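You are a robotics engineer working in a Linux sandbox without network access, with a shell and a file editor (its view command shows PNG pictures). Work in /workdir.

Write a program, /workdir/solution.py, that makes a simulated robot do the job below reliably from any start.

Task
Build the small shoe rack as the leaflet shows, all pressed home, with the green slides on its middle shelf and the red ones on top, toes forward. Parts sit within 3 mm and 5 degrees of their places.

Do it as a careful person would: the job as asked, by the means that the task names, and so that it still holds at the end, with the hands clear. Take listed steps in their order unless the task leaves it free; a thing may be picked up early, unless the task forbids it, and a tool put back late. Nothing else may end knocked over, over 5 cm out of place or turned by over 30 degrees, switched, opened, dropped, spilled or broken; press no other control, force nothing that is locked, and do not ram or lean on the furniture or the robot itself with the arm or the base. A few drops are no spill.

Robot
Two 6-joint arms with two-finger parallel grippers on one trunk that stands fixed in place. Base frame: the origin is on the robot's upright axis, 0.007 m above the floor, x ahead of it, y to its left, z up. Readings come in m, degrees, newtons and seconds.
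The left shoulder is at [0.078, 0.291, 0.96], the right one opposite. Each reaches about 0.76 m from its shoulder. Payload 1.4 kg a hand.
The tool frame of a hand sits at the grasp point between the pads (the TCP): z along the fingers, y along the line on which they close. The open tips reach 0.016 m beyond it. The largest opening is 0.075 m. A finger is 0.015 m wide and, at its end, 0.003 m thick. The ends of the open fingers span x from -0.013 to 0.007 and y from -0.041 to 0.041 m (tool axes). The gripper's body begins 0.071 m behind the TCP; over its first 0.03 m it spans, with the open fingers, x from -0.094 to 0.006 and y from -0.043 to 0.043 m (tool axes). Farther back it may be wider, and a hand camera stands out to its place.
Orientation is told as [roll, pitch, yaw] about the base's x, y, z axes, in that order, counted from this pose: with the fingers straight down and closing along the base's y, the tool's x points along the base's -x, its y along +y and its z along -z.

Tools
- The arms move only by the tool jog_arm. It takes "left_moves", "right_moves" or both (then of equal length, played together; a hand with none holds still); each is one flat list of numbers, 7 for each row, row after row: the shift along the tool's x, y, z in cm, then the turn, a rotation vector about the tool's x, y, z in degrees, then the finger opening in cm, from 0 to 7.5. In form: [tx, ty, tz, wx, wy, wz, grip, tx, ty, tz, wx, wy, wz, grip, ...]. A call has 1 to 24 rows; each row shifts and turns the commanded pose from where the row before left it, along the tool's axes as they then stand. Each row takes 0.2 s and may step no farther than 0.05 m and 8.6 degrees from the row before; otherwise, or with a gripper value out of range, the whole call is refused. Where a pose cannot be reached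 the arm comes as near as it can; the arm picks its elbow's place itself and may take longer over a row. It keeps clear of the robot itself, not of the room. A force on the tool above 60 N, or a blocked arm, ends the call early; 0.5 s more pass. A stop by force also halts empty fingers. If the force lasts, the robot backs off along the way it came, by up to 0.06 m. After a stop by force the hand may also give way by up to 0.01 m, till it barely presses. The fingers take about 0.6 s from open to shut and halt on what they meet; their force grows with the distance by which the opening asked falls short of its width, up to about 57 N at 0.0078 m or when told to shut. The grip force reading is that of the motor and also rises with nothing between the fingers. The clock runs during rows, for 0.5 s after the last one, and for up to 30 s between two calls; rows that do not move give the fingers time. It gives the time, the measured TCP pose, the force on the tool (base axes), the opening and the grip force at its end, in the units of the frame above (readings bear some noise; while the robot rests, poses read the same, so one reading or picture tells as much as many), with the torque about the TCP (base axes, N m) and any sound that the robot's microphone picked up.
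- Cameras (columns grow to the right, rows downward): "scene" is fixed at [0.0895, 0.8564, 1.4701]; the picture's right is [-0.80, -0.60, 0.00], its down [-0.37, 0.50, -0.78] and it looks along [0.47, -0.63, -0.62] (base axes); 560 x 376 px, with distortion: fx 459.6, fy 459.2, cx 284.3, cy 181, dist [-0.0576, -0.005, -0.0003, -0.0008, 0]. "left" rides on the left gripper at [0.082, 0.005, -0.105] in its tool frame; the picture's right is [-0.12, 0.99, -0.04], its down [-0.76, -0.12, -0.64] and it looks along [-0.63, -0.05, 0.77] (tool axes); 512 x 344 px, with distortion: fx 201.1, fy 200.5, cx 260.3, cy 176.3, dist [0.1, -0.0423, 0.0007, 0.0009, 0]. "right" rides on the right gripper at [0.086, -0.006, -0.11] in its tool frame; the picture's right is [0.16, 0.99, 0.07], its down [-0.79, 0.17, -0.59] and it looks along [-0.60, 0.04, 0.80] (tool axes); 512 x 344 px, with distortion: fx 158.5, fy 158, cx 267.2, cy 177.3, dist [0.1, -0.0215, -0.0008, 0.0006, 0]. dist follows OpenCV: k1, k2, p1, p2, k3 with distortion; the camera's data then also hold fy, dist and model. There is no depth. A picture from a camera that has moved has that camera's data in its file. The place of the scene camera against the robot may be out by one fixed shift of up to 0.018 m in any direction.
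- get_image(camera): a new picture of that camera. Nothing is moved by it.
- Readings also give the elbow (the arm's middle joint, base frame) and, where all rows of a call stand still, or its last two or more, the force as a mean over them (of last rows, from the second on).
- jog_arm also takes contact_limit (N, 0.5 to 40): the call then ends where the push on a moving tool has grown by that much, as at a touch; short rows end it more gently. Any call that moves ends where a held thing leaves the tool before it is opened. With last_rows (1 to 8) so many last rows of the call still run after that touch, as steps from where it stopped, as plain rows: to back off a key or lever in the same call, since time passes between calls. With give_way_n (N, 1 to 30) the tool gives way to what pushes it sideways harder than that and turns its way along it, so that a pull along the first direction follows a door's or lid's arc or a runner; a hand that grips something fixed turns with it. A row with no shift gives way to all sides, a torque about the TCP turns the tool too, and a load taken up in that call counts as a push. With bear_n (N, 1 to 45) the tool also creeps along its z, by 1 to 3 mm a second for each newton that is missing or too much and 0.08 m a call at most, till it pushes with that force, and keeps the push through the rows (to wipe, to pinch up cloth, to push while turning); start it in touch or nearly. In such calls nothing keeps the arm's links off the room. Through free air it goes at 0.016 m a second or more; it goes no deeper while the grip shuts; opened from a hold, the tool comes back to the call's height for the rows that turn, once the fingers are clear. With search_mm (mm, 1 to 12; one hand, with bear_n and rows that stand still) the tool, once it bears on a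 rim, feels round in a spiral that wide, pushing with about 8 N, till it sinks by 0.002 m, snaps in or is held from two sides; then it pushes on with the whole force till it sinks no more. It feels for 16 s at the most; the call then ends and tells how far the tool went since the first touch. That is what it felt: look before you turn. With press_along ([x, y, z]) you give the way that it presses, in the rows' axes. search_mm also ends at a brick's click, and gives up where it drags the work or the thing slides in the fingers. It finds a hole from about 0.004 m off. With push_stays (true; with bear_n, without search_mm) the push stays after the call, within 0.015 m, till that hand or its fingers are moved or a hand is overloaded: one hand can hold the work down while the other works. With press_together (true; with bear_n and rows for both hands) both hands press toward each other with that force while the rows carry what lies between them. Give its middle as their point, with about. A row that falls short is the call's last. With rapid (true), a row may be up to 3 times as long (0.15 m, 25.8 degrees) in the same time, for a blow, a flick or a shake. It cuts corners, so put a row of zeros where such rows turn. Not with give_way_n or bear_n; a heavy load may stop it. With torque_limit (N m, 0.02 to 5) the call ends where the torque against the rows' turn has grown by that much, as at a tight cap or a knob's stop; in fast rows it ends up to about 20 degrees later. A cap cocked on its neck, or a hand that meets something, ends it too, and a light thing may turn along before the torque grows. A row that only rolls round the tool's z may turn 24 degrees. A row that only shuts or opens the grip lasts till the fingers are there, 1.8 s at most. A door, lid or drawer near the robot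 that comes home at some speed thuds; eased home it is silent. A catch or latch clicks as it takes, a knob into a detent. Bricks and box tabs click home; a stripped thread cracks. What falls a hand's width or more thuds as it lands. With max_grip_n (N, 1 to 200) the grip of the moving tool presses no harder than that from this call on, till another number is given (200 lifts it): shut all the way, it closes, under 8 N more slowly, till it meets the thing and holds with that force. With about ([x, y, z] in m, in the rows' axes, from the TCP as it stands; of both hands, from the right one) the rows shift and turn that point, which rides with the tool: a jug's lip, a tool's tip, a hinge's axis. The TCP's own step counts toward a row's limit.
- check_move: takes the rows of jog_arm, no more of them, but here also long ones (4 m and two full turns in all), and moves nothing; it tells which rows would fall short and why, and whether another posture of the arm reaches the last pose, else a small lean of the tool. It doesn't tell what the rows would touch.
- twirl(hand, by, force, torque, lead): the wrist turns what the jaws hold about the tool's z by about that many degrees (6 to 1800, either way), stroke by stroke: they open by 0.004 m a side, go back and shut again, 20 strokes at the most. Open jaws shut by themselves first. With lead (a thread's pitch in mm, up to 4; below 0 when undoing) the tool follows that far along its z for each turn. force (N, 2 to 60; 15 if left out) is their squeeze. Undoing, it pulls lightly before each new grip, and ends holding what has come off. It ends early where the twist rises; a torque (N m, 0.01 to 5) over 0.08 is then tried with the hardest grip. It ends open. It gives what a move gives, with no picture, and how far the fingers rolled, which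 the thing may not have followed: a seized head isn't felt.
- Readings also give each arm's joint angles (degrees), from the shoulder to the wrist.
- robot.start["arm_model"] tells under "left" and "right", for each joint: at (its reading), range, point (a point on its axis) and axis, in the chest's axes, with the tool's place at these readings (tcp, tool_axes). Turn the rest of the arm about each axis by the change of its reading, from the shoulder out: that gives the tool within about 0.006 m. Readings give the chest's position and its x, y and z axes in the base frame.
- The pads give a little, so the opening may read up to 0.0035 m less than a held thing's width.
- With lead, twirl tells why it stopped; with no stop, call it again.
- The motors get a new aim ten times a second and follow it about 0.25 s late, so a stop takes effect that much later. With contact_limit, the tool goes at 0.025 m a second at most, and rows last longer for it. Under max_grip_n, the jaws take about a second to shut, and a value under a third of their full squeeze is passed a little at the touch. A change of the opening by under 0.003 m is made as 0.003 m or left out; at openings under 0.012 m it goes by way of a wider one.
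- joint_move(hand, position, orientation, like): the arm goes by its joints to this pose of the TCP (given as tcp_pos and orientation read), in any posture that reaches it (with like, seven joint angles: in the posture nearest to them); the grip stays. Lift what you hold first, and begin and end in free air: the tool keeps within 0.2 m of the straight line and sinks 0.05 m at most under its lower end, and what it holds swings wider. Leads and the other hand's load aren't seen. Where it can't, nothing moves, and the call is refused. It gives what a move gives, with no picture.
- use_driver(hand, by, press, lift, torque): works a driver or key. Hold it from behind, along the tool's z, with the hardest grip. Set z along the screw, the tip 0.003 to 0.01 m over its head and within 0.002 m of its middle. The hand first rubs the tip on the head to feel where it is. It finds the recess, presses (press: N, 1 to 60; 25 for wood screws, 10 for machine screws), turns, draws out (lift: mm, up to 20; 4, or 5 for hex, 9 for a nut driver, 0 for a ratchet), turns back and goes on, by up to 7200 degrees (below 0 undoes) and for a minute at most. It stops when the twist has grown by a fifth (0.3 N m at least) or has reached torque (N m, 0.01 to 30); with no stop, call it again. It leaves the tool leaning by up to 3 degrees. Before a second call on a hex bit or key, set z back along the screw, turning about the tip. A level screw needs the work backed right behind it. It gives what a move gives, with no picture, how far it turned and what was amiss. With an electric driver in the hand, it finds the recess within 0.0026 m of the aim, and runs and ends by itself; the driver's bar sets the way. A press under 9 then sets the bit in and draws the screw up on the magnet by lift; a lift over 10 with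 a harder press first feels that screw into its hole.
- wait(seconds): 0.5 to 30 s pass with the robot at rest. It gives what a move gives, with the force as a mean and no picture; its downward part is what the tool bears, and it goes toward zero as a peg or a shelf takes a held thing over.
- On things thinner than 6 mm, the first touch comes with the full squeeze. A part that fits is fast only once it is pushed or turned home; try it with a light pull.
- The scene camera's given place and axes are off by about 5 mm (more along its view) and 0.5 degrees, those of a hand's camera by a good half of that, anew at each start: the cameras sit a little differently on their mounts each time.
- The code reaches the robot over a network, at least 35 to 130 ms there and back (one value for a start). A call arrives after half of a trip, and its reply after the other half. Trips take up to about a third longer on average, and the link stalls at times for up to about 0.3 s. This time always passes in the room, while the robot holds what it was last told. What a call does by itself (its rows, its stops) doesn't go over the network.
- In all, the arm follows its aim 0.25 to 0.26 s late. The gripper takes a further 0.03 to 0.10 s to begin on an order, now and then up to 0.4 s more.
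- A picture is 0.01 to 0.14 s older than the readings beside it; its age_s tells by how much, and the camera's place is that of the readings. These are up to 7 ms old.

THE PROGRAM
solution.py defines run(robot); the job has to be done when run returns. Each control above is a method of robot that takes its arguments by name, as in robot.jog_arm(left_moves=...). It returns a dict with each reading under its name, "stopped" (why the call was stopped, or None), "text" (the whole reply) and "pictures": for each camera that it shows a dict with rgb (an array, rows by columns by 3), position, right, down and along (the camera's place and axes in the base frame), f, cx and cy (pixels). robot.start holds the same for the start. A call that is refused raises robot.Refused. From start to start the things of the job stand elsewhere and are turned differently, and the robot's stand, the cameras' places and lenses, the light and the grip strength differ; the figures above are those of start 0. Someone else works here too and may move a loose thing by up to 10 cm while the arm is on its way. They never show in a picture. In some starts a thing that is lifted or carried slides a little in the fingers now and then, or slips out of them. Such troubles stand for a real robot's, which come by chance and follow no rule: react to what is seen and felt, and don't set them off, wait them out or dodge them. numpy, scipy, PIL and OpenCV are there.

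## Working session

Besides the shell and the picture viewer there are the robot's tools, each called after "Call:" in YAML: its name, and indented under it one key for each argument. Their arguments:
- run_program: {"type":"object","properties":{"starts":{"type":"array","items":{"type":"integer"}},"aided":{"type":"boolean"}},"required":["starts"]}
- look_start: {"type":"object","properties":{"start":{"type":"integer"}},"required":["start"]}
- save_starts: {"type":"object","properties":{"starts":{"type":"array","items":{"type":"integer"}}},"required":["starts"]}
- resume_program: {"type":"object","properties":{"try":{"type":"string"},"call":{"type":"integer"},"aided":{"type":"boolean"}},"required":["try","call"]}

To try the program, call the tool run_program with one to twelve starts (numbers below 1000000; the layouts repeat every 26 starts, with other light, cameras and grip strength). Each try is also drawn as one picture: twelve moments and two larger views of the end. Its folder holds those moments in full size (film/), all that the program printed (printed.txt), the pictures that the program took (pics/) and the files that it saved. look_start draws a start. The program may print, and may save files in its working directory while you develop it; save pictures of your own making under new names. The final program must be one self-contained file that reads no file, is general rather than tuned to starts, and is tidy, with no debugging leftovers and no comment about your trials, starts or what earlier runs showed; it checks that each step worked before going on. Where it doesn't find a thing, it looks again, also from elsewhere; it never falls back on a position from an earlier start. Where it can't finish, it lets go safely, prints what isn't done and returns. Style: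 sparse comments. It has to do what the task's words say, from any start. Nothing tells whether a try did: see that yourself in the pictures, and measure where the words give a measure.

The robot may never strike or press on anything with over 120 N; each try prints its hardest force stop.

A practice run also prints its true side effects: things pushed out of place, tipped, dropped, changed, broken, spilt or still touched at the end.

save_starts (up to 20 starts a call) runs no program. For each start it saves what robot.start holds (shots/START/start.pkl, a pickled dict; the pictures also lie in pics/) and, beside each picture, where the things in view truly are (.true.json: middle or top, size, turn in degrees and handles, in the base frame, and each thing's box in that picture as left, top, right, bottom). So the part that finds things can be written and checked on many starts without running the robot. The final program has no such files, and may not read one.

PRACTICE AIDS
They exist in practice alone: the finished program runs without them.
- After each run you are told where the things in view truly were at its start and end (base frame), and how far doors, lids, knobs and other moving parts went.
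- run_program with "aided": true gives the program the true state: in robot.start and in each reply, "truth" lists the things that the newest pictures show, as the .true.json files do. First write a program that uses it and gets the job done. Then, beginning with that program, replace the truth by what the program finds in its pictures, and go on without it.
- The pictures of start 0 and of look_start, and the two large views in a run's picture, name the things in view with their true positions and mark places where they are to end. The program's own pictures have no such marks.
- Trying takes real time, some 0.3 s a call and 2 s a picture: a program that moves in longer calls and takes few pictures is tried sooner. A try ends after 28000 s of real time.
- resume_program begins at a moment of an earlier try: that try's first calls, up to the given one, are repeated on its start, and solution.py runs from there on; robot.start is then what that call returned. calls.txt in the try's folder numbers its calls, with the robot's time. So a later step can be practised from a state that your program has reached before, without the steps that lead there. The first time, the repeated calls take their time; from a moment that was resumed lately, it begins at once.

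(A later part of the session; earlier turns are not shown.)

```bash
cd /workdir && cat src/eyes.py src/hunt.py; cat t26.py; cat off.py dev.py
```

```text
# ---------------------------------------------------------------- finding things

# Places to look round from (for the left hand, mirrored for the right): x, y, z, heading, tilt.
LOOKOUTS = [(0.36, 0.37, 1.05, -8, 24), (0.40, 0.17, 1.08, -28, 32), (0.33, 0.20, 1.03, 25, 12), (0.50, 0.30, 1.03, -60, 38),
            (0.24, 0.42, 1.02, 0, 2), (0.54, 0.36, 1.05, 10, 36)]


def lookout(hand, n):
    x, y, z, heading, tilt = LOOKOUTS[n]
    return pose(tool_axes(SIDE[hand] * heading, tilt), (x, SIDE[hand] * y, z))


def lying(thing):
    """The ways in which a thing may lie on the work."""
    if thing.shape is TUBE:
        return [pose(ry(90), (-TUBE_LENGTH / 2, 0, TUBE_RADIUS))]
    return [shift(z=SHELF_HEIGHT if thing.shape is SHELF else 0.0)]


class Eyes:
    def __init__(self, robot, world, arms):
        self.robot, self.world, self.arms = robot, world, arms
        self.gauged = {"scene"}

    def view(self, camera):
        return self.world.view(camera, self.robot.get_image(camera=camera)["pictures"][camera])

    def tour(self):
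        """Pictures of all cameras, with the free hands at one lookout after another."""
        world, arms = self.world, self.arms
        for n in range(len(LOOKOUTS)):
            for hand in SIDE:
                q = world.joints_for(hand, lookout(hand, n))[0]
                if not world.held(hand) and arms.room(hand, q, world.obstacles(hand), OPEN) > 0.04:
                    arms.opening[hand] = OPEN
                    with contextlib.suppress(Trouble):
                        arms.travel(hand, lookout(hand, n))
            yield [self.view(camera) for camera in ("scene", *SIDE)]

    def survey(self):
        """Finds all things and, from the shelves' patterns, the errors of arms and cameras."""
        world = self.world
        colours = {camera: {} for camera in world.lens}

        def scan(view):
            for shelf in set(world.shelves) & self.scan(view):
                colours[view.camera][shelf] = np.median(colour_of(view, shelf, shelf.fit), 0)

        for hand in SIDE:
            world.see_fingers(world.lens[hand])
            world.mask_hand(world.lens[hand])
        scan(world.lens["scene"])
        for n, views in enumerate(self.tour()):
            for view in views:
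                scan(view)
            compared = [seen for seen in colours.values() if len(seen) == 3]
            if n >= 2 and compared and len(world.known()) == len(world.things) and all(colours[hand] for hand in SIDE):
                break
        else:
            missing = {thing.name for thing in world.things if not thing.placed()}
            raise Trouble("not found: " + (", ".join(missing) or "a clear view of the shelves"))
        tone = {shelf: sum(seen[shelf] for seen in compared) for shelf in world.shelves}
        blue = min(tone, key=lambda shelf: tone[shelf] @ [1, -1])
        world.shelves = [blue] + sorted(set(tone) - {blue}, key=lambda shelf: tone[shelf] @ [1, 0.5])
        for shelf, colour in zip(world.shelves, ("blue", "cream", "pink")):
            shelf.name, shelf.colour = colour + " shelf", colour
        world.rest(blue, lying(blue)[0], True)
        world.mark_out()

    def review(self):
        """Looks round till every thing has been seen again, where it was or elsewhere."""
        world, seen = self.world, set()
        for thing in world.known():
            if thing.root() is thing:
                world.stir(thing, 3, 2)
        for views in self.tour():
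            for view in views:
                seen |= self.scan(view, seen | {thing.root() for thing in seen})
            if all(thing in seen or thing.done or thing.parent in (*SIDE, world.block) for thing in world.things):
                return

    def scan(self, view, sure=()):
        """The things that a picture shows; those that aren't where they were are looked for all over it."""
        world, seen = self.world, set()
        fits = {shelf: shelf.placed() and world.match(view, shelf) for shelf in world.shelves}
        for shelf in sorted((s for s in fits if fits[s]), key=lambda s: -fits[s].count * fits[s].share ** 4):
            if world.locate(view, shelf):
                seen.add(shelf)
                self.gauged.add(view.camera)
        if view.camera not in self.gauged and any(shelf.placed() for shelf in world.shelves):
            return seen
        for thing in world.things:
            if thing in seen or thing.shape is TUBE and (thing.done or thing.parent is world.block):
                continue
            found = world.locate(view, thing) if thing.placed() else False
            if found is False and thing.parent not in SIDE and not thing.done and thing not in sure:
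                found = world.search(view, thing, lying(thing))
            if found:
                seen.add(thing)
        return seen

    def look(self, cameras, things, wary=False):
        """Takes new pictures and returns the things that they show. If wary, what is held is expected to have slipped."""
        world, seen, denied = self.world, set(), set()
        views = [self.view(camera) for camera in cameras]
        for thing in world.known():
            if thing.root() is thing:
                world.stir(thing, 0.3, 0.3 if thing.parent in SIDE else 0.15)
        anchors = [shelf for shelf in world.shelves if shelf.parent not in SIDE]
        slipping = [thing for thing in things if wary and thing.parent in SIDE]
        for group in (anchors, [thing for thing in things if thing not in anchors + slipping]):
            for view, thing in itertools.product(views, group):
                found = world.locate(view, thing) if thing.placed() else None
                if found:
                    seen |= {thing, thing.root()}
                elif found is False:
                    denied.add((view, thing))
        for thing in things:
            doubted = thing in slipping or any((view, thing) in denied for view in views)
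            if doubted and (thing.root() not in seen or thing.parent in SIDE or thing.shape is SLIDE):
                if self.follow(thing, sorted(views, key=lambda view: (view, thing) not in denied)):
                    seen |= {thing, thing.root()}
            if thing in slipping and thing in seen and thing.shape is TUBE and world.see_foot(views, thing):
                self.follow(thing, views)
        return seen

    def follow(self, thing, views):
        """Looks ever farther round a thing's place, and keeps the place on which the pictures agree best."""
        world, root, held = self.world, thing.root(), thing.parent in SIDE
        before = world.snapshot(root)
        best = 0, before
        for n, (mm, deg) in enumerate([(2, 2.5), (6, 8), (10, 20)] if held else [(0, 0), (3, 2), (8, 8)]):
            world.stir(root, mm, deg)
            fits = [world.locate(view, thing) and thing.fit for view in views]
            merit = 0.85 ** n * sum(0.5 if fit is None else fit and fit.share ** 4 for fit in fits)
            if any(fits) and merit > best[0]:
                best = merit, world.snapshot(root)
            world.restore(root, before)
            if False not in fits and all(fit.share > 0.8 * held for fit in fits if fit):
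                break
        world.restore(root, best[1])
        return best[0] > 0

    def confirm(self, cameras, things):
        seen = self.look(cameras, things, True)
        for thing in things:
            if thing.root() not in seen:
                raise Trouble(f"the {thing.name} isn't seen where it should be")

    def sight(self, camera, poses, things, focus):
        """Information on how two things stand to each other that a camera would get from each of the poses."""
        world, lens, doubt = self.world, self.world.lens[camera], 0
        for thing in things:
            own = thing.shape.marks
            P = apply(world.place(thing), own * world.size)
            ray = P - poses[:, None, :3, 3]
            eyes = np.repeat(poses[:, :3, 3], len(P), 0)
            shown = lens.shows(apply(inv(poses), P))[1]
            shown &= ~hidden(eyes, eyes + ray.reshape(-1, 3), *world.screens(camera, [thing])).reshape(shown.shape)
            weight = shown * (lens.f[0] / np.maximum(length(ray), 0.15) / 0.2) ** 2 / len(P)
            if thing.shape is SHELF:
                weight *= np.clip(-3 * unit(ray)[..., 2] - 0.5, 0.02, 1) ** 2
            weight *= np.clip(5 * shown.mean(1, keepdims=True) - 1.5, 0, 1)
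            across = np.eye(3) - unit(ray)[..., None] * unit(ray)[..., None, :]
            J = point_motion(P - focus)
            doubt = doubt + inv(np.einsum("pia,np,npij,pjb->nab", J, weight, across, J, optimize=True) + np.diag(spread(30, 3) ** -2))
        return inv(doubt)

    def vantage(self, hand, things, spots):
        """A pose from which this hand's camera best helps the others to see how two things meet at the spots."""
        world, focus, n = self.world, spots.mean(0), 4000
        heading, tilt, roll, far = world.rng.uniform([-150, 15, -70, 0.13], [150, 100, 70, 0.45], (n, 4)).T
        axes = tool_axes(heading, tilt) @ rz(roll + 90)
        cameras = pose(axes @ rot(world.rng.normal([0.1, 0, 0], [0.25, 0.35, 0], (n, 3))), focus - far[:, None] * axes[..., 2])
        poses = cameras @ inv(world.on_hand(hand))
        q, room = world.joints_for(hand, poses)
        keep = np.flatnonzero(room > 8)
        keep = keep[self.arms.room(hand, q[keep], world.obstacles(hand), OPEN) > 0.035][:300]
        if not len(keep):
            return None
        info = self.sight(hand, cameras[keep], things, focus)
        for camera in world.lens:
            info += 0.3 * self.sight(camera, world.camera(camera)[None], things, focus)
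        J = point_motion(spots - focus) * [[1], [1], [0.5]]
        error = np.sqrt(np.einsum("pia,nab,pib->n", J, inv(info), J) / len(spots))
        return poses[keep[np.argmin(error * (1 + length(q[keep] - world.q[hand]) / 600))]]


class TubeHunt:
    """Gathers pictures from several places and finds a fallen tube in them, however it lies. A guess is its two ends."""

    ALONG = np.linspace(0.04, 0.96, 8, dtype=np.float32)[:, None]

    def __init__(self, world):
        self.world, self.sights, self.ivory = world, [], {}

    def add(self, view):
        world, camera = self.world, self.world.camera(view.camera)
        loose = [tube for tube in world.tubes if tube.parent is None]
        self.sights.append((view, np.float32(inv(camera)), view.tinted(None), camera[:3, 3], world.screens(view.camera, loose)))
        for tube in set(world.tubes) - set(loose):
            P = apply(world.place(tube), self.ALONG * TUBE_LENGTH * world.size * UP)
            uv, shown = view.shows(apply(inv(camera), P))
            shown &= ~hidden(camera[:3, 3], P, *world.screens(view.camera, [tube]))
            self.ivory.setdefault(view.camera, []).extend(hue(sample(view.soft, uv[shown])))

    def points(self, ends):
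        return ends[:, :1] + self.ALONG * (ends[:, 1:] - ends[:, :1])

    def merit(self, ends, careful):
        """How plainly the pictures show a bar of the tubes' width and colour between the ends."""
        P, total, count = np.float32(self.points(ends)), 0, 0
        for view, T, image, eye, screens in (sight for sight in self.sights if self.ivory[sight[0].camera]):
            C = apply(T, P)
            across = unit(np.cross(C[:, :1], C[:, -1:])) * np.float32(TUBE_RADIUS * self.world.size)
            uv, shown = view.shows(C)
            aside = view.project(C + across)[0] - uv
            inner, outer = (sample(image, np.stack([uv - k * aside, uv + k * aside])) for k in (0.6, 1.4))
            edges = np.tanh(length(inner - outer) / (25 + length(inner[0] - inner[1])))
            alike = np.exp(-length(hue(sample(view.soft, uv)) - np.median(self.ivory[view.camera], 0)) ** 2)
            if careful:
                shown &= ~hidden(eye, P.reshape(-1, 3), *screens).reshape(shown.shape)
            total, count = total + shown * alike * np.sqrt(edges.prod(0)), count + shown
        return np.mean(total / (count + 1), -1)

    def guesses(self):
        """Tubes strewn round block and rack so that they touch something, and one in each hole of the block."""
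        world, rng, n = self.world, self.world.rng, 40000
        long, radius = TUBE_LENGTH * world.size, TUBE_RADIUS * world.size
        tilt = np.clip(rng.uniform(-10, 120, n), 0, 90)
        axes = (rz(rng.uniform(0, 360, n)) @ ry(tilt))[..., 2]
        feet = rng.normal((world.place(world.block) + world.place(world.shelves[0]))[:3, 3] / 2, 0.13, (n, 3))
        feet[:, 2] = rng.choice([world.floor] * 2 + [world.place(shelf)[2, 3] for shelf in world.shelves], n) + radius
        ends = np.stack([feet - radius * axes, feet + (long - radius) * axes], 1)
        room = clearance(self.points(ends), 0, *world.boxes([tube for tube in world.tubes if tube.parent is None], False), world.floor)
        holes = apply(world.place(world.block), BLOCK_HOLES * world.size)
        return np.vstack([ends[(room > 0.002) & (room < 0.013)], np.stack([holes, holes + long * UP], 1)])

    def best(self):
        """The likeliest pose and its merit."""
        rng, long = self.world.rng, TUBE_LENGTH * self.world.size
        ends = np.vstack([batch[np.argsort(-self.merit(batch, False))[:150]] for batch in (self.guesses() for _ in range(12))])
        for keep, step in ((150, 0.005), (100, 0.004), (60, 0.003), (30, 0.002), (15, 0.001)):
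            ends = ends[np.argsort(-self.merit(ends, True))[:keep]]
            tries = ends[:, None] + step * (np.arange(60) > 0)[:, None, None] * (
                rng.normal(size=(keep, 60, 2, 3)) + rng.normal(0, 3, (keep, 60, 1, 1)) * unit(np.diff(ends, axis=1))[:, None])
            tries = tries.mean(2, keepdims=True) + unit(np.diff(tries, axis=2)) * [[-long / 2], [long / 2]]
            ends = tries[np.arange(keep), self.merit(tries.reshape(-1, 2, 3), keep <= 30).reshape(keep, -1).argmax(1)]
        merits = self.merit(ends, True)
        foot, top = ends[merits.argmax()]
        return pose(Rotation.align_vectors([unit(top - foot)], [UP])[0].as_matrix(), foot), merits.max()


def hue(rgb):
    """Colours as logarithms, scaled so that one thing's vary by less than about 1."""
    return np.log(rgb + 5) @ np.float32([[8, 0, 0], [-8, -6, 1.2], [0, 6, 0]])
exec(open('off.py').read());exec(open('src/hunt.py').read())
run=sys.argv[1];j=job_of(run);w=j.world;N=len(glob.glob(f'runs/{run}/v*.pkl'));H=TubeHunt(w);T={}
for n in range(N-17,N+1):
    v=at_view(j,run,n)
    for u in v.truth:
        if u['name']=='short tube': T[tuple(np.round(u['centre'],2))]=u['centre']
    if n<N-17+int(sys.argv[2]): H.add(v)
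T=np.array(list(T.values()));print(len(T),{k:len(v) for k,v in H.ivory.items()})
for tube in [t for t in w.tubes if not t.placed()]+[None]:
    t=time.time();P,m=H.best();c=apply(P,UP*TUBE_LENGTH*w.size/2);k=length(T-c).argmin()
    print('%.2f tilt %.0f'%(m,tilt_of(P)),c.round(3),k,mm(c-T[k]),'%.0fs'%(time.time()-t))
    if tube: w.put(tube,w.block,scaled(inv(w.place(w.block))@P,1/w.size),spread(1,1))
"""Offline replay helpers."""
import os,sys
os.environ['MODS']='kin shapes cam world arms eyes plan job devhooks';os.environ['OMP_NUM_THREADS']=os.environ['OPENBLAS_NUM_THREADS']='1'
exec(open('/workdir/dev.py').read())
def log(*a): print(*a)
def job_of(run):
    c=pickle.load(open(sorted(glob.glob(f'runs/{run}/c[0-9s]*.pkl'))[0],'rb'))
    j=Job(type('R',(),dict(start=c['start'])))
    for h in SIDE: j.world.mask_hand(j.world.lens[h])
    return j
def at_view(j,run,n):
    d=pickle.load(open(f'runs/{run}/v{n:03d}.pkl','rb'));set_state(j.world,d['state']);v=j.world.view(d['cam'],d['pic']);v.truth=d['truth'];return v
def overlay(w,v,things=None,k=2,fits=()):
    im=cv2.resize(v.rgb,None,fx=k,fy=k,interpolation=cv2.INTER_CUBIC)
    for t in (w.known() if things is None else things):
        T=scaled(inv(w.camera(v.camera))@w.place(t),1/w.size);uv,ok=v.project(apply(T,t.shape.edges(inv(T)[:3,3])[:,:3]))
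        for u in uv[ok]: cv2.circle(im,tuple(int(a) for a in (u+.5)*k),0 if k<3 else 1,(255,0,255),-1)
    for f in fits:
        if f and f.count:
            for u,m in zip(f.uv,f.met): cv2.circle(im,tuple(int(a) for a in (u+.5)*k),1,(0,255,0) if m else (255,0,0),-1)
    cv2.drawContours(im,[c*k for c in cv2.findContours(v.mask,cv2.RETR_LIST,cv2.CHAIN_APPROX_SIMPLE)[0]],-1,(255,255,0))
    return im if v.camera=='scene' else im[::-1,::-1]
def crop(w,v,th,size=400,extra=None,fit=None):
    T=scaled(inv(w.camera(v.camera))@w.place(th),1/w.size);uv,ok=v.project(apply(T,th.shape.edges(inv(T)[:3,3])[:,:3]))
    c=((uv.min(0)+uv.max(0))/2);r=np.ptp(uv,axis=0).max()*.62;k=size/2/r
    im=cv2.warpAffine(v.rgb,np.array([[k,0,size/2-k*c[0]],[0,k,size/2-k*c[1]]]),(size,size),flags=cv2.INTER_CUBIC)
    im=np.uint8(255*(im/255)**.7)
    if fit is None:
        for u in uv[ok]: cv2.circle(im,tuple(int(round(a)) for a in (u-c)*k+size/2),1,(255,0,255),-1)
    elif fit and fit.count:
        for u,m in zip(fit.uv,fit.met): cv2.circle(im,tuple(int(round(a)) for a in (u-c)*k+size/2),1,(0,0,255) if m else (255,0,255),-1)
    return im if v.camera=='scene' else im[::-1,::-1]
def tile(ims,c=4):
    ims=list(ims)+[ims[0]*0]*(-len(ims)%c);cv2.imwrite('v/a.png',np.vstack([np.hstack(ims[i:i+c]) for i in range(0,len(ims),c)])[...,::-1])
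import pickle,json,sys,os,glob,time
PIXEL_CENTRE=0.0
for _m in os.environ.get('MODS','kin cam').split(): exec(compile(open(f'/workdir/src/{_m}.py').read(),f'src/{_m}.py','exec'))
from tr import truth,start
np.set_printoptions(precision=4,suppress=True,linewidth=170)
def tpose(t,top=True):
    return pose(rz(t['yaw']),[*t['centre'][:2],t['foot_top_z'][1 if top else 0]])
def thing(T,n): return [t for t in T if n in t['name']]
def grid(ims,n):
    ims=list(ims);ims+=[ims[0]*0]*(-len(ims)%n)
    return np.vstack([np.hstack(ims[i:i+n]) for i in range(0,len(ims),n)])
def show(im,name='a'): cv2.imwrite(f'/workdir/v/{name}.png',np.ascontiguousarray(im[...,::-1] if im.ndim==3 else im))
def rect(v,T,hx,hy,res):
    X,Y=np.meshgrid(np.arange(-hx,hx,res),np.arange(hy,-hy,-res))
    uv,ok=v.project(apply(T,np.stack([X,Y,0*X],-1)))
    return cv2.remap(v.rgb,uv.astype(np.float32),None,cv2.INTER_CUBIC)*ok[...,None].astype(np.uint8)
COL=[(200,0,0),(0,140,0),(0,0,220),(200,120,0),(150,0,150),(0,150,150),(0,0,0)]
def plot(series,w=250,h=230,title='',line=True):
    im=np.full((h,w,3),255,np.uint8);A=np.vstack([np.c_[a,b] for a,b in series]);lo,hi=A.min(0),A.max(0)+1e-9
    f=lambda p:np.int32((p-lo)/(hi-lo)*[w-45,30-h]+[38,h-18])
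    o=f(np.zeros(2));cv2.line(im,(int(o[0]),0),(int(o[0]),h),(200,)*3);cv2.line(im,(0,int(o[1])),(w,int(o[1])),(200,)*3)
    for k,(a,b) in enumerate(series):
        p=f(np.c_[a,b])
        if line: cv2.polylines(im,[p],False,COL[k%7],1,cv2.LINE_AA)
        for u in p: cv2.circle(im,tuple(u),2,COL[k%7],-1)
    for t,u in(('%.2g'%lo[0],(30,h-4)),('%.2g'%hi[0],(w-35,h-4)),('%.2g'%lo[1],(0,h-18)),('%.2g'%hi[1],(0,12)),(title,(w//2,12))): cv2.putText(im,t,u,0,.38,(0,0,0))
    return im
```

```bash
cd /workdir && cat src/world.py
```

```text
# ---------------------------------------------------------------- where everything is

ROBOT_BOX = np.array([[-0.25, -0.425, 0.795], [0.165, 0.425, 0.865]])


def spread(mm, deg):
    """Standard deviations of a pose, from millimetres and degrees."""
    return np.r_[np.ones(3) * mm / 1000, np.radians(np.ones(3) * deg)]


class Thing:
    """Its parent is None (the room), a hand or another thing. T is None while its place is unknown."""

    def __init__(self, name, shape, colour=None):
        self.name, self.shape, self.colour = name, shape, colour
        self.parent, self.T, self.fit, self.done, self.girth = None, None, None, False, 0.0

    def placed(self):
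        return self.T is not None and (not isinstance(self.parent, Thing) or self.parent.placed())

    def root(self):
        """The thing that this one moves with."""
        return self.parent.root() if isinstance(self.parent, Thing) and self.shape is not SLIDE else self


class World:
    """A Kalman filter over the things' poses and size, the work's height and the errors of arms and cameras."""

    PLAY = np.array([0.12, 0.1, 0.12, 0.25, 0.3, 0.4, 0.0003, 0.0003, 0.0003])

    def __init__(self, start):
        self.rng = np.random.default_rng(0)
        self.x, self.P, self.at = np.zeros(0), np.zeros((0, 0)), {}
        self.shelves = [Thing("shelf", SHELF, "pale") for _ in range(3)]
        self.slides = [Thing(f"{c} slide", SLIDE, c) for c in ("green", "green", "red", "red")]
        self.tubes = [Thing("tube", TUBE) for _ in BLOCK_HOLES]
        self.block = Thing("tube block", BLOCK, "wood")
        self.things = self.shelves + [self.block] + self.slides + self.tubes
        self.add("size", [1.0], [0.05])
        self.add("floor", [0.75], [0.015])
        self.add("scene", 0, spread(11, 0.7))
        self.q, self.width, self.lens, self.mount = {}, {}, {}, {}
        for hand in SIDE:
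            self.add((hand, "joints"), 0, [1.0, 1.0, 1.2, 2.2, 2.2, 3.0])
            self.add((hand, "sag"), [1.0, 1.0, 0.0], [1.0, 1.5, 4.0])
            self.add((hand, "base"), 0, [0.002] * 3)
            self.add((hand, "tool"), 0, spread(2, 1))
            self.add((hand, "mount"), 0, spread(2.5, 0.35))
            self.add((hand, "play"), 0, self.PLAY)
            self.lens[hand] = View(hand, start["pictures"][hand])
            self.mount[hand] = inv(read_pose(start, hand)) @ self.lens[hand].T
        self.lens["scene"] = View("scene", start["pictures"]["scene"])
        for thing in self.things:
            self.add(thing, 0, np.zeros(6))
        for tube, hole in zip(self.tubes, BLOCK_HOLES):
            self.put(tube, self.block, shift(*hole), spread([0.6, 0.6, 0.4], 0.5))
        self.fences, self.ground = [(np.eye(4), ROBOT_BOX)], None
        self.read(start)

    # -- the filter

    def add(self, key, mean, sigma):
        self.at[key] = slice(len(self.x), len(self.x) + len(sigma))
        self.x, self.P = np.pad(self.x, (0, len(sigma))), np.pad(self.P, (0, len(sigma)))
        self.renew(key, sigma)
        self.x[self.at[key]] = mean

    def renew(self, key, sigma, kept=0.0):
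        at, kept = self.at[key], kept * np.ones(len(sigma))
        self.x[at] *= kept
        self.P[at] *= kept[:, None]
        self.P[:, at] *= kept
        self.P[at, at] += np.diag(np.square(sigma) * (1 - kept ** 2))

    def get(self, key, X=None):
        return (self.x if X is None else X)[..., self.at[key]]

    def linear(self, value, x):
        values = value(x + 1e-6 * np.eye(len(x) + 1, len(x), -1))
        return values[0], (values[1:] - values[0]).T / 1e-6

    def doubt(self, value):
        H = self.linear(value, self.x)[1]
        return H @ self.P @ H.T

    def fuse(self, value, info, pull=0.0):
        """Takes in a measurement of value(x), given as its information matrix and vector."""
        x = self.x
        for _ in range(2):
            seen, H = self.linear(value, x)
            PH = self.P @ H.T
            gain = PH @ inv(np.eye(len(H)) + info @ H @ PH)
            x = self.x + gain @ (pull - info @ (seen + H @ (self.x - x)))
        P = self.P - gain @ info @ PH.T
        self.x, self.P = x, (P + P.T) / 2

    def assume(self, residual, sigma):
        self.fuse(residual, np.diag(1 / np.square(sigma)))

    def read(self, reply):
        for hand in SIDE:
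            q = inverse(hand, read_pose(reply, hand))[0]
            moved = np.abs(q - self.q.get(hand, q))
            backlash = (np.minimum(moved, 0.1) / self.PLAY[:6]) ** 2 / 2
            self.renew((hand, "play"), self.PLAY, np.exp(-np.r_[moved / 3 + backlash, [moved.max() / 20] * 3]))
            self.q[hand], self.width[hand] = q, reply[hand + "_width"]

    # -- poses, for the estimate or for a stack X of states

    @property
    def size(self):
        return self.get("size")[0]

    @property
    def floor(self):
        return self.get("floor")[0]

    def hand(self, hand, X=None, q=None):
        q = self.q[hand] if q is None else q
        T, joints, axes = forward(hand, q)
        weight_at = (T[..., None, :3, 3] + 2 * joints[..., 4:5, :]) / 3
        levers = -np.cross(axes, weight_at - joints)[..., 1:4, 2]
        play = self.get((hand, "play"), X)
        q = q + self.get((hand, "joints"), X) + play[..., :6] + (self.get((hand, "sag"), X) * levers) @ np.eye(3, 6, 1)
        base = pose(np.eye(3), self.get((hand, "base"), X) + play[..., 6:])
        return base @ forward(hand, q)[0] @ twist(self.get((hand, "tool"), X))

    def joints_for(self, hand, goal):
        """Joint readings at which the hand truly has this pose, and the room that they leave."""
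        q, room = inverse(hand, goal)
        for _ in range(2):
            q, room = inverse(hand, goal @ inv(self.hand(hand, q=q)) @ forward(hand, q)[0])
        return q, room

    def camera(self, camera, X=None):
        if camera == "scene":
            return self.lens[camera].T @ twist(self.get(camera, X))
        return self.hand(camera, X) @ self.on_hand(camera, X)

    def on_hand(self, hand, X=None):
        return self.mount[hand] @ twist(self.get((hand, "mount"), X))

    def place(self, thing, X=None):
        if thing is None:
            return np.eye(4)
        if thing in SIDE:
            return self.hand(thing, X)
        return self.within(thing.parent, thing.T @ twist(self.get(thing, X)), X)

    def within(self, parent, T, X=None):
        """Pose in the room of a pose in a parent; in a thing it is given at the nominal size."""
        return self.place(parent, X) @ (scaled(T, self.get("size", X)) if isinstance(parent, Thing) else T)

    def relative(self, thing, parent, X=None):
        T = inv(self.place(parent, X)) @ self.place(thing, X)
        return scaled(T, 1 / self.get("size", X)) if isinstance(parent, Thing) else T

    def put(self, thing, parent, T, sigma):
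        thing.parent, thing.T = parent, T
        self.renew(thing, sigma)

    def attach(self, thing, parent):
        T, at = self.relative(thing, parent), self.at[thing]
        F = np.eye(len(self.x))
        F[at] = self.linear(lambda X: untwist(inv(T) @ self.relative(thing, parent, X)), self.x)[1]
        self.x[at], self.P = 0, F @ self.P @ F.T
        thing.parent, thing.T = parent, T

    def loosen(self, thing, sigma, frame=None):
        """The thing may have moved by so much, in the axes of frame and about its origin."""
        A = np.eye(4) if frame is None else inv(self.place(thing)) @ frame
        G = np.kron(np.eye(2), A[:3, :3])
        G[:3, 3:] = np.cross(A[:3, 3], A[:3, :3].T).T
        thing.T = thing.T @ twist(self.get(thing))
        self.x[self.at[thing]] = 0
        self.P[self.at[thing], self.at[thing]] += G * np.square(sigma) @ G.T

    def stir(self, thing, mm, deg):
        """The thing may have slid: any way in a hand, else along what it lies on."""
        if thing.parent in SIDE:
            self.loosen(thing, spread([mm, mm / 3, mm], [deg, 1.5 * deg, deg]), self.hand(thing.parent))
        else:
            self.loosen(thing, spread([mm, mm, mm / 10], [deg / 6, deg / 6, deg]), shift(*self.place(thing)[:3, 3]))

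    def rest(self, thing, lying, level):
        """The thing lies on the work as in this pose: level on the mat, or perhaps partly off it."""
        def residual(X):
            T = self.place(thing, X)
            return np.c_[T[:, 2, 3:] - self.get("floor", X) - lying[2, 3] * self.get("size", X), T[:, :2, :3] @ lying[2, :3]]
        self.assume(residual, (spread(0.4, 0.2) if level else spread(2.5, 1.2))[2:5])

    def known(self):
        return [thing for thing in self.things if thing.placed()]

    def snapshot(self, thing):
        return thing.parent, thing.T, self.x.copy(), self.P.copy()

    def restore(self, thing, snapshot):
        thing.parent, thing.T, self.x, self.P = *snapshot[:2], snapshot[2].copy(), snapshot[3].copy()

    def held(self, hand):
        return next((thing for thing in self.known() if thing.parent == hand), None)

    # -- what stands in the way

    def mark_out(self):
        """Notes where the work surely bears, and fences off what lies behind and beside the things."""
        self.ground = np.vstack([apply(self.place(thing), box_corners(*thing.shape.boxes[0])[::2] * self.size / 2)[:, :2]
                                 for thing in self.known() if thing.parent is None])
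        frame = self.place(self.shelves[0]) @ self.facing(self.shelves[0])
        points = np.vstack([apply(inv(frame) @ self.place(thing), thing.shape.points * self.size) for thing in self.known()])
        right, back = points.max(0)[:2] + [0.12, 0.03]
        self.fences += [(frame, np.array([[-2, back, -1], [2, 2, 0.25]])), (frame, np.array([[right, -2, -1], [2, 2, 2]])),
                        (frame, np.array([[-2, back + 0.12, -1], [2, 2, 2]]))]

    def facing(self, shelf):
        """The turn that makes a shelf's y point away from the robot."""
        return pose(rz(0 if self.place(shelf)[0, 1] > 0 else 180))

    def boxes(self, skip=(), solid=True):
        """Frames and corners of the fences' and things' boxes. If solid, a fitted shelf fills the room under it."""
        pairs = list(self.fences)
        for thing in self.known():
            if thing not in skip:
                under = STOREY * (solid and thing.shape is SHELF and isinstance(thing.parent, Thing))
                pairs += zip(itertools.repeat(self.place(thing)), (thing.shape.boxes - [under * UP, 0 * UP]) * self.size)
        return inv(np.array([T for T, _ in pairs])), np.array([box for _, box in pairs])

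    def balls(self, hand, q=None, width=None):
        """Centres and radii of the balls of a hand and its arm."""
        q = self.q[hand] if q is None else q
        own = hand_balls(self.width[hand] if width is None else width, self.mount[hand][:3, 3])
        centres, radii = link_balls(*forward(hand, q)[1:])
        return np.concatenate([apply(self.hand(hand, q=q), own[:, :3]), centres], -2), np.r_[own[:, 3], radii]

    def screens(self, camera, skip=()):
        """The boxes and balls that can hide something from a camera."""
        frames, boxes = (a[len(self.fences):] for a in self.boxes(skip, False))
        balls = [self.balls(hand) for hand in SIDE if hand != camera]
        return (frames, boxes + [[-0.002, -0.002, 0], [0.002, 0.002, 0]],
                np.vstack([c for c, _ in balls]), np.concatenate([r for _, r in balls]) + 0.007)

    def obstacles(self, hand, skip=()):
        return (*self.boxes(skip), self.floor), self.balls(OTHER[hand])

    # -- looking

    def view(self, camera, picture):
        view = View(camera, picture)
        if camera != "scene":
            self.mask_hand(view)
        return view

    def mask_hand(self, view):
        view.cover([apply(inv(self.on_hand(view.camera)), piece) for piece in hand_pieces(self.width[view.camera])])

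    def take(self, fit, seen, prior):
        self.fuse(seen, inv(fit.spread) - inv(prior), np.linalg.solve(fit.spread, fit.shift))

    def see_fingers(self, view):
        hand, edges = view.camera, finger_edges(self.width[view.camera])
        T = inv(self.on_hand(hand))

        def seen(X):
            return untwist(inv(self.on_hand(hand, X) @ T))

        prior = self.doubt(seen)
        fit = Fit(view, -view.soft.max(2), T, prior, lambda _: edges, np.zeros(6))
        if fit.share > 0.6:
            self.take(fit, seen, prior)

    def match(self, view, thing):
        """The best fit of a thing near where it should be; None if too little of it can be seen."""
        def in_camera(X=None):
            return scaled(inv(self.camera(view.camera, X)) @ self.place(thing, X), 1 / self.get("size", X))

        def visible_edges(at):
            shown, whole = [], 0
            for n, (part, A, screens) in enumerate(parts):
                edges = part.shape.edges(inv(at @ A)[:3, 3], squash)
                edges = np.c_[apply(A, edges[:, :3]), edges[:, 3:9] @ np.kron(np.eye(2), A[:3, :3].T), edges[:, 9], [n] * len(edges)]
                whole += len(edges)
                edges = edges[view.shows(apply(at, edges[:, :3]))[1]]
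                shown.append(edges[~hidden(camera[:3, 3], apply(camera, apply(at, edges[:, :3]) * self.size), *screens)])
            edges = np.vstack(shown)
            edges = edges[(edge_frame(view, at, edges)[2] * edges[:, 6:9]).sum(1) * shape.inset > 0.55]
            return edges if len(edges) > min(0.3 * whole, 70 * len(parts) ** 0.6) else edges[:0]

        shape, T, camera = thing.shape, in_camera(), self.camera(view.camera)
        squash = self.width[thing.parent] / thing.girth if thing.parent in SIDE and shape is SLIDE else 1.0
        parts = [(part, self.relative(part, thing), self.screens(view.camera, [part]))
                 for part in self.things if part is thing or part.parent is thing is self.block]
        edges = visible_edges(T)
        if not len(edges):
            return None
        image = view.tinted(None if shape is BLOCK else thing.colour)

        def seen(X):
            return untwist(inv(T) @ in_camera(X))

        prior = self.doubt(seen) + np.diag(spread(0.01, 0.005) ** 2)
        J = np.c_[edges[:, 6:9], np.cross(edges[:, :3], edges[:, 6:9])]
        blur = np.sqrt(((J @ prior) * J).sum(1).mean()) / shape.inset
        starts = likely_shifts(view, image, T, prior, blur, edges, shape.inset, self.rng)
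        fits = [Fit(view, image, T, prior, visible_edges, start, thing.colour in VIVID) for start in starts]
        for fit in fits:
            for met in (fit.met[fit.edges[:, 10] == n] for n in range(len(parts)) if fit.count):
                fit.share = min(fit.share, 0.25 + (met.sum() + 8) / (len(met) + 8))
        fit = max(fits, key=lambda fit: fit.count * fit.share)
        bare = thing.parent is None and not any(other.parent is thing for other in self.things)
        if shape is SHELF and bare and 0.55 < fit.share < 0.9:
            # The slots repeat, so a fit that is off by one of them meets many edges, too.
            rivals = [Fit(view, image, fit.pose @ shift(*way * step), prior, visible_edges, np.zeros(6))
                      for step in np.diag(SLOT_PITCH) for way in (1, -1)]
            fit.share *= not any(rival.share > fit.share + 0.05 and rival.count > 0.7 * fit.count for rival in rivals)
        fit.seen, fit.prior, fit.blur = seen, prior, blur
        return fit

    def locate(self, view, thing):
        """True if the thing was seen about where expected, False if not, None if that place can't be seen."""
        fit = self.match(view, thing)
        if fit is None:
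            return None
        if fit.share < (0.8 if fit.blur > 2 else 0.6) or fit.surprise > 6 or colour_share(view, thing, fit) < 0.5:
            return False
        self.take(fit, fit.seen, fit.prior)
        thing.fit = fit
        return True

    def see_foot(self, views, tube):
        """Moves a held tube along its axis to where its even colour ends in the pictures; tells whether that was far."""
        T, shifts, score = self.place(tube), np.arange(-0.03, 0.03, 0.001), 0
        way = UP * np.sign(TUBE_LENGTH / 2 - (inv(T) @ self.hand(tube.parent))[2, 3])
        for view in views:
            camera = self.camera(view.camera)
            edges = TUBE.edges(apply(inv(T), camera[:3, 3]) / self.size)
            P = apply(T, edges[np.argsort(edges[:, 6:9] @ way)[-5:], :3] * self.size + shifts[:, None, None] * way)
            uv, shown = view.shows(apply(inv(camera), P))
            shown = shown.all(1) & ~hidden(camera[:3, 3], P.mean(1), *self.screens(view.camera, [tube]))
            colour = sample(view.tinted(None), uv).mean(1)
            change = np.tanh(length(colour[4:] - colour[:-4]) / 50)
            before = np.r_[np.ones(5), np.maximum.accumulate(change)[:-5]]
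            score = score + (change - 2 * np.maximum(before - 0.15, 0)) * (np.convolve(~shown, np.ones(11), "same") == 0)[2:-2]
        slip = shifts[2 + np.argmax(score - 0.3 * np.tanh(np.abs(shifts[2:-2]) / 0.006))]
        if abs(slip) > 0.0025:
            tube.T = tube.T @ shift(*slip * way)
        return abs(slip) > 0.0025

    def candidates(self, view, thing, lying, count=4):
        """Poses, turned from `lying` about the upright, at which the thing's outline shows in a plan view."""
        edges = thing.shape.edges(apply(inv(lying), 9 * UP))
        top = apply(lying, edges[:, :3] * self.size)[:, 2].mean()
        cell, corner = 0.003, np.array([0.1, -0.75])
        ground = np.dstack([*(np.mgrid[:260, :510] * cell + corner[:, None, None]), np.full((260, 510), top)])
        uv, ok = view.shows(apply(inv(self.camera(view.camera)), ground))
        ok = np.float32(ok)
        plan = sample(view.tinted(thing.colour or "pale"), uv) * ok
        plan = np.tanh((plan - cv2.GaussianBlur(plan, (0, 0), 4) / (cv2.GaussianBlur(ok, (0, 0), 4) + 1e-6)) / 25) * ok
        yaws = np.arange(0, 360, 15) if thing.shape is SLIDE else np.arange(0, 180, 4)
        scores = []
        for yaw in yaws:
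            R, stencil = (rz(yaw) @ lying[:3, :3])[:2], np.zeros((131, 131), np.float32)
            for way in (-1, 1):
                at = np.int32(np.round((edges[:, :3] + way * thing.shape.inset * edges[:, 6:9]) @ R.T * self.size / cell))
                np.add.at(stencil, tuple(np.clip(at.T + 65, 0, 130)), -way / len(edges))
            scores.append(cv2.filter2D(plan, -1, stencil, borderType=cv2.BORDER_CONSTANT))
        best, turn, found = np.max(scores, 0), np.argmax(scores, 0), []
        for _ in range(count):
            i, j = np.unravel_index(best.argmax(), best.shape)
            found.append(pose(rz(yaws[turn[i, j]]), [*ground[i, j, :2], 0]) @ lying)
            cv2.circle(best, (int(j), int(i)), 14, -9, -1)
        return found

    def search(self, view, thing, ways):
        """Looks for a thing all over a picture. A way is how it may lie: its turn and height over the work."""
        before, best = self.snapshot(thing), None
        slide, was = thing.shape is SLIDE, yaw_of(self.place(thing)) if thing.placed() else 0
        for lying in ways:
            metric = shift(z=self.floor) @ scaled(lying, self.size)
            for T, turn in itertools.product(self.candidates(view, thing, metric), (0, 180)):
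                if not slide and not -90 <= wrap(yaw_of(T) + turn - was) < 90:
                    continue
                self.put(thing, None, pose(rz(turn) @ T[:3, :3], T[:3, 3]), spread([30 if thing is self.block else 9, 9, 9], 9 if slide else 3))
                self.rest(thing, lying, self.ground is None and thing.shape is not SHELF)
                fit = None if self.overlaps(thing) else self.match(view, thing)
                if fit and fit.share > 0.8 and colour_share(view, thing, fit) > 0.7:
                    self.loosen(thing, spread([100, 100, 0], [0, 0, 45]), shift(*T[:3, 3]))
                    self.take(fit, fit.seen, fit.prior)
                    merit = fit.count * fit.share ** 4
                    if not self.overlaps(thing) and (best is None or merit > best[0]):
                        best, thing.fit = (merit, self.snapshot(thing)), fit
                self.restore(thing, before)
        if best:
            self.restore(thing, best[1])
        return bool(best)

    def overlaps(self, thing):
        core = apply(self.place(thing), (thing.shape.points + thing.shape.middle) / 2 * self.size)
        frames, boxes = self.boxes([other for other in self.things if thing in (other, other.parent, other.root())], False)
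        inside = apply(frames, core)
        return ((inside > boxes[:, :1]) & (inside < boxes[:, 1:])).all(2).any(0).mean() > 0.15


def colour_of(view, thing, fit):
    """Red over green and blue over green, as logarithms, just inside the edges."""
    uv = view.project(apply(fit.pose, fit.edges[:, :3] - thing.shape.inset * fit.edges[:, 6:9]))[0]
    logs = np.log(sample(view.soft, uv) + 5)
    return logs[:, ::2] - logs[:, 1:2]


def colour_share(view, thing, fit):
    red, blue = colour_of(view, thing, fit).T
    test = {"green": (red < -0.2) & (blue < -0.15), "red": red > 0.5, "wood": (red - blue > 0.1) | (fit.edges[:, 10] > 0)}
    return np.mean(test.get(thing.colour, True))


def hidden(eye, P, frames, boxes, centres, radii):
    """Whether boxes or balls lie between eye (one, or one for each point) and the points P."""
    eye = np.atleast_2d(eye)
    a = apply(frames, eye)
    step = apply(frames, P) - a + 1e-12
    t0, t1 = (boxes[:, :1] - a) / step, (boxes[:, 1:] - a) / step
    near, far = np.minimum(t0, t1).max(2), np.maximum(t0, t1).min(2)
    ray, to_ball = P - eye, centres[:, None] - eye
    t = np.clip((to_ball * ray).sum(2) / (ray * ray).sum(1), 0, 1)
    return ((near < far) & (near < 1) & (far > 0)).any(0) | (length(to_ball - t[..., None] * ray) < radii[:, None]).any(0)


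def box_distance(P, box):
    d = np.abs(P - box.mean(0)) - (box[1] - box[0]) / 2
    return length(np.maximum(d, 0)) + np.minimum(d.max(-1), 0)


def clearance(P, radii, frames, boxes, floor):
    """Least distance of each set of balls (P, radii) from boxes and from the work's top, up to about 0.05 m."""
    flat = np.float32(P.reshape(-1, 3))
    room = np.minimum(flat[:, 2] - floor, 0.1)
    for T, box in zip(np.float32(frames), np.float32(boxes)):
        local = T[:3, :3] @ flat.T + T[:3, 3:]
        near = np.flatnonzero(((local > box[0, :, None] - 0.1) & (local < box[1, :, None] + 0.1)).all(0))
        room[near] = np.minimum(room[near], box_distance(local[:, near].T, box))
    return (room.reshape(P.shape[:-1]) - radii).min(-1)


def ball_distance(P, radii, centres, other_radii):
    P, centres = np.float32(P), np.float32(centres)
    square = (P * P).sum(-1)[..., None] - 2 * P @ centres.T + (centres * centres).sum(1)
    return ((np.sqrt(np.abs(square)) - np.float32(other_radii)).min(-1) - radii).min(-1)
```

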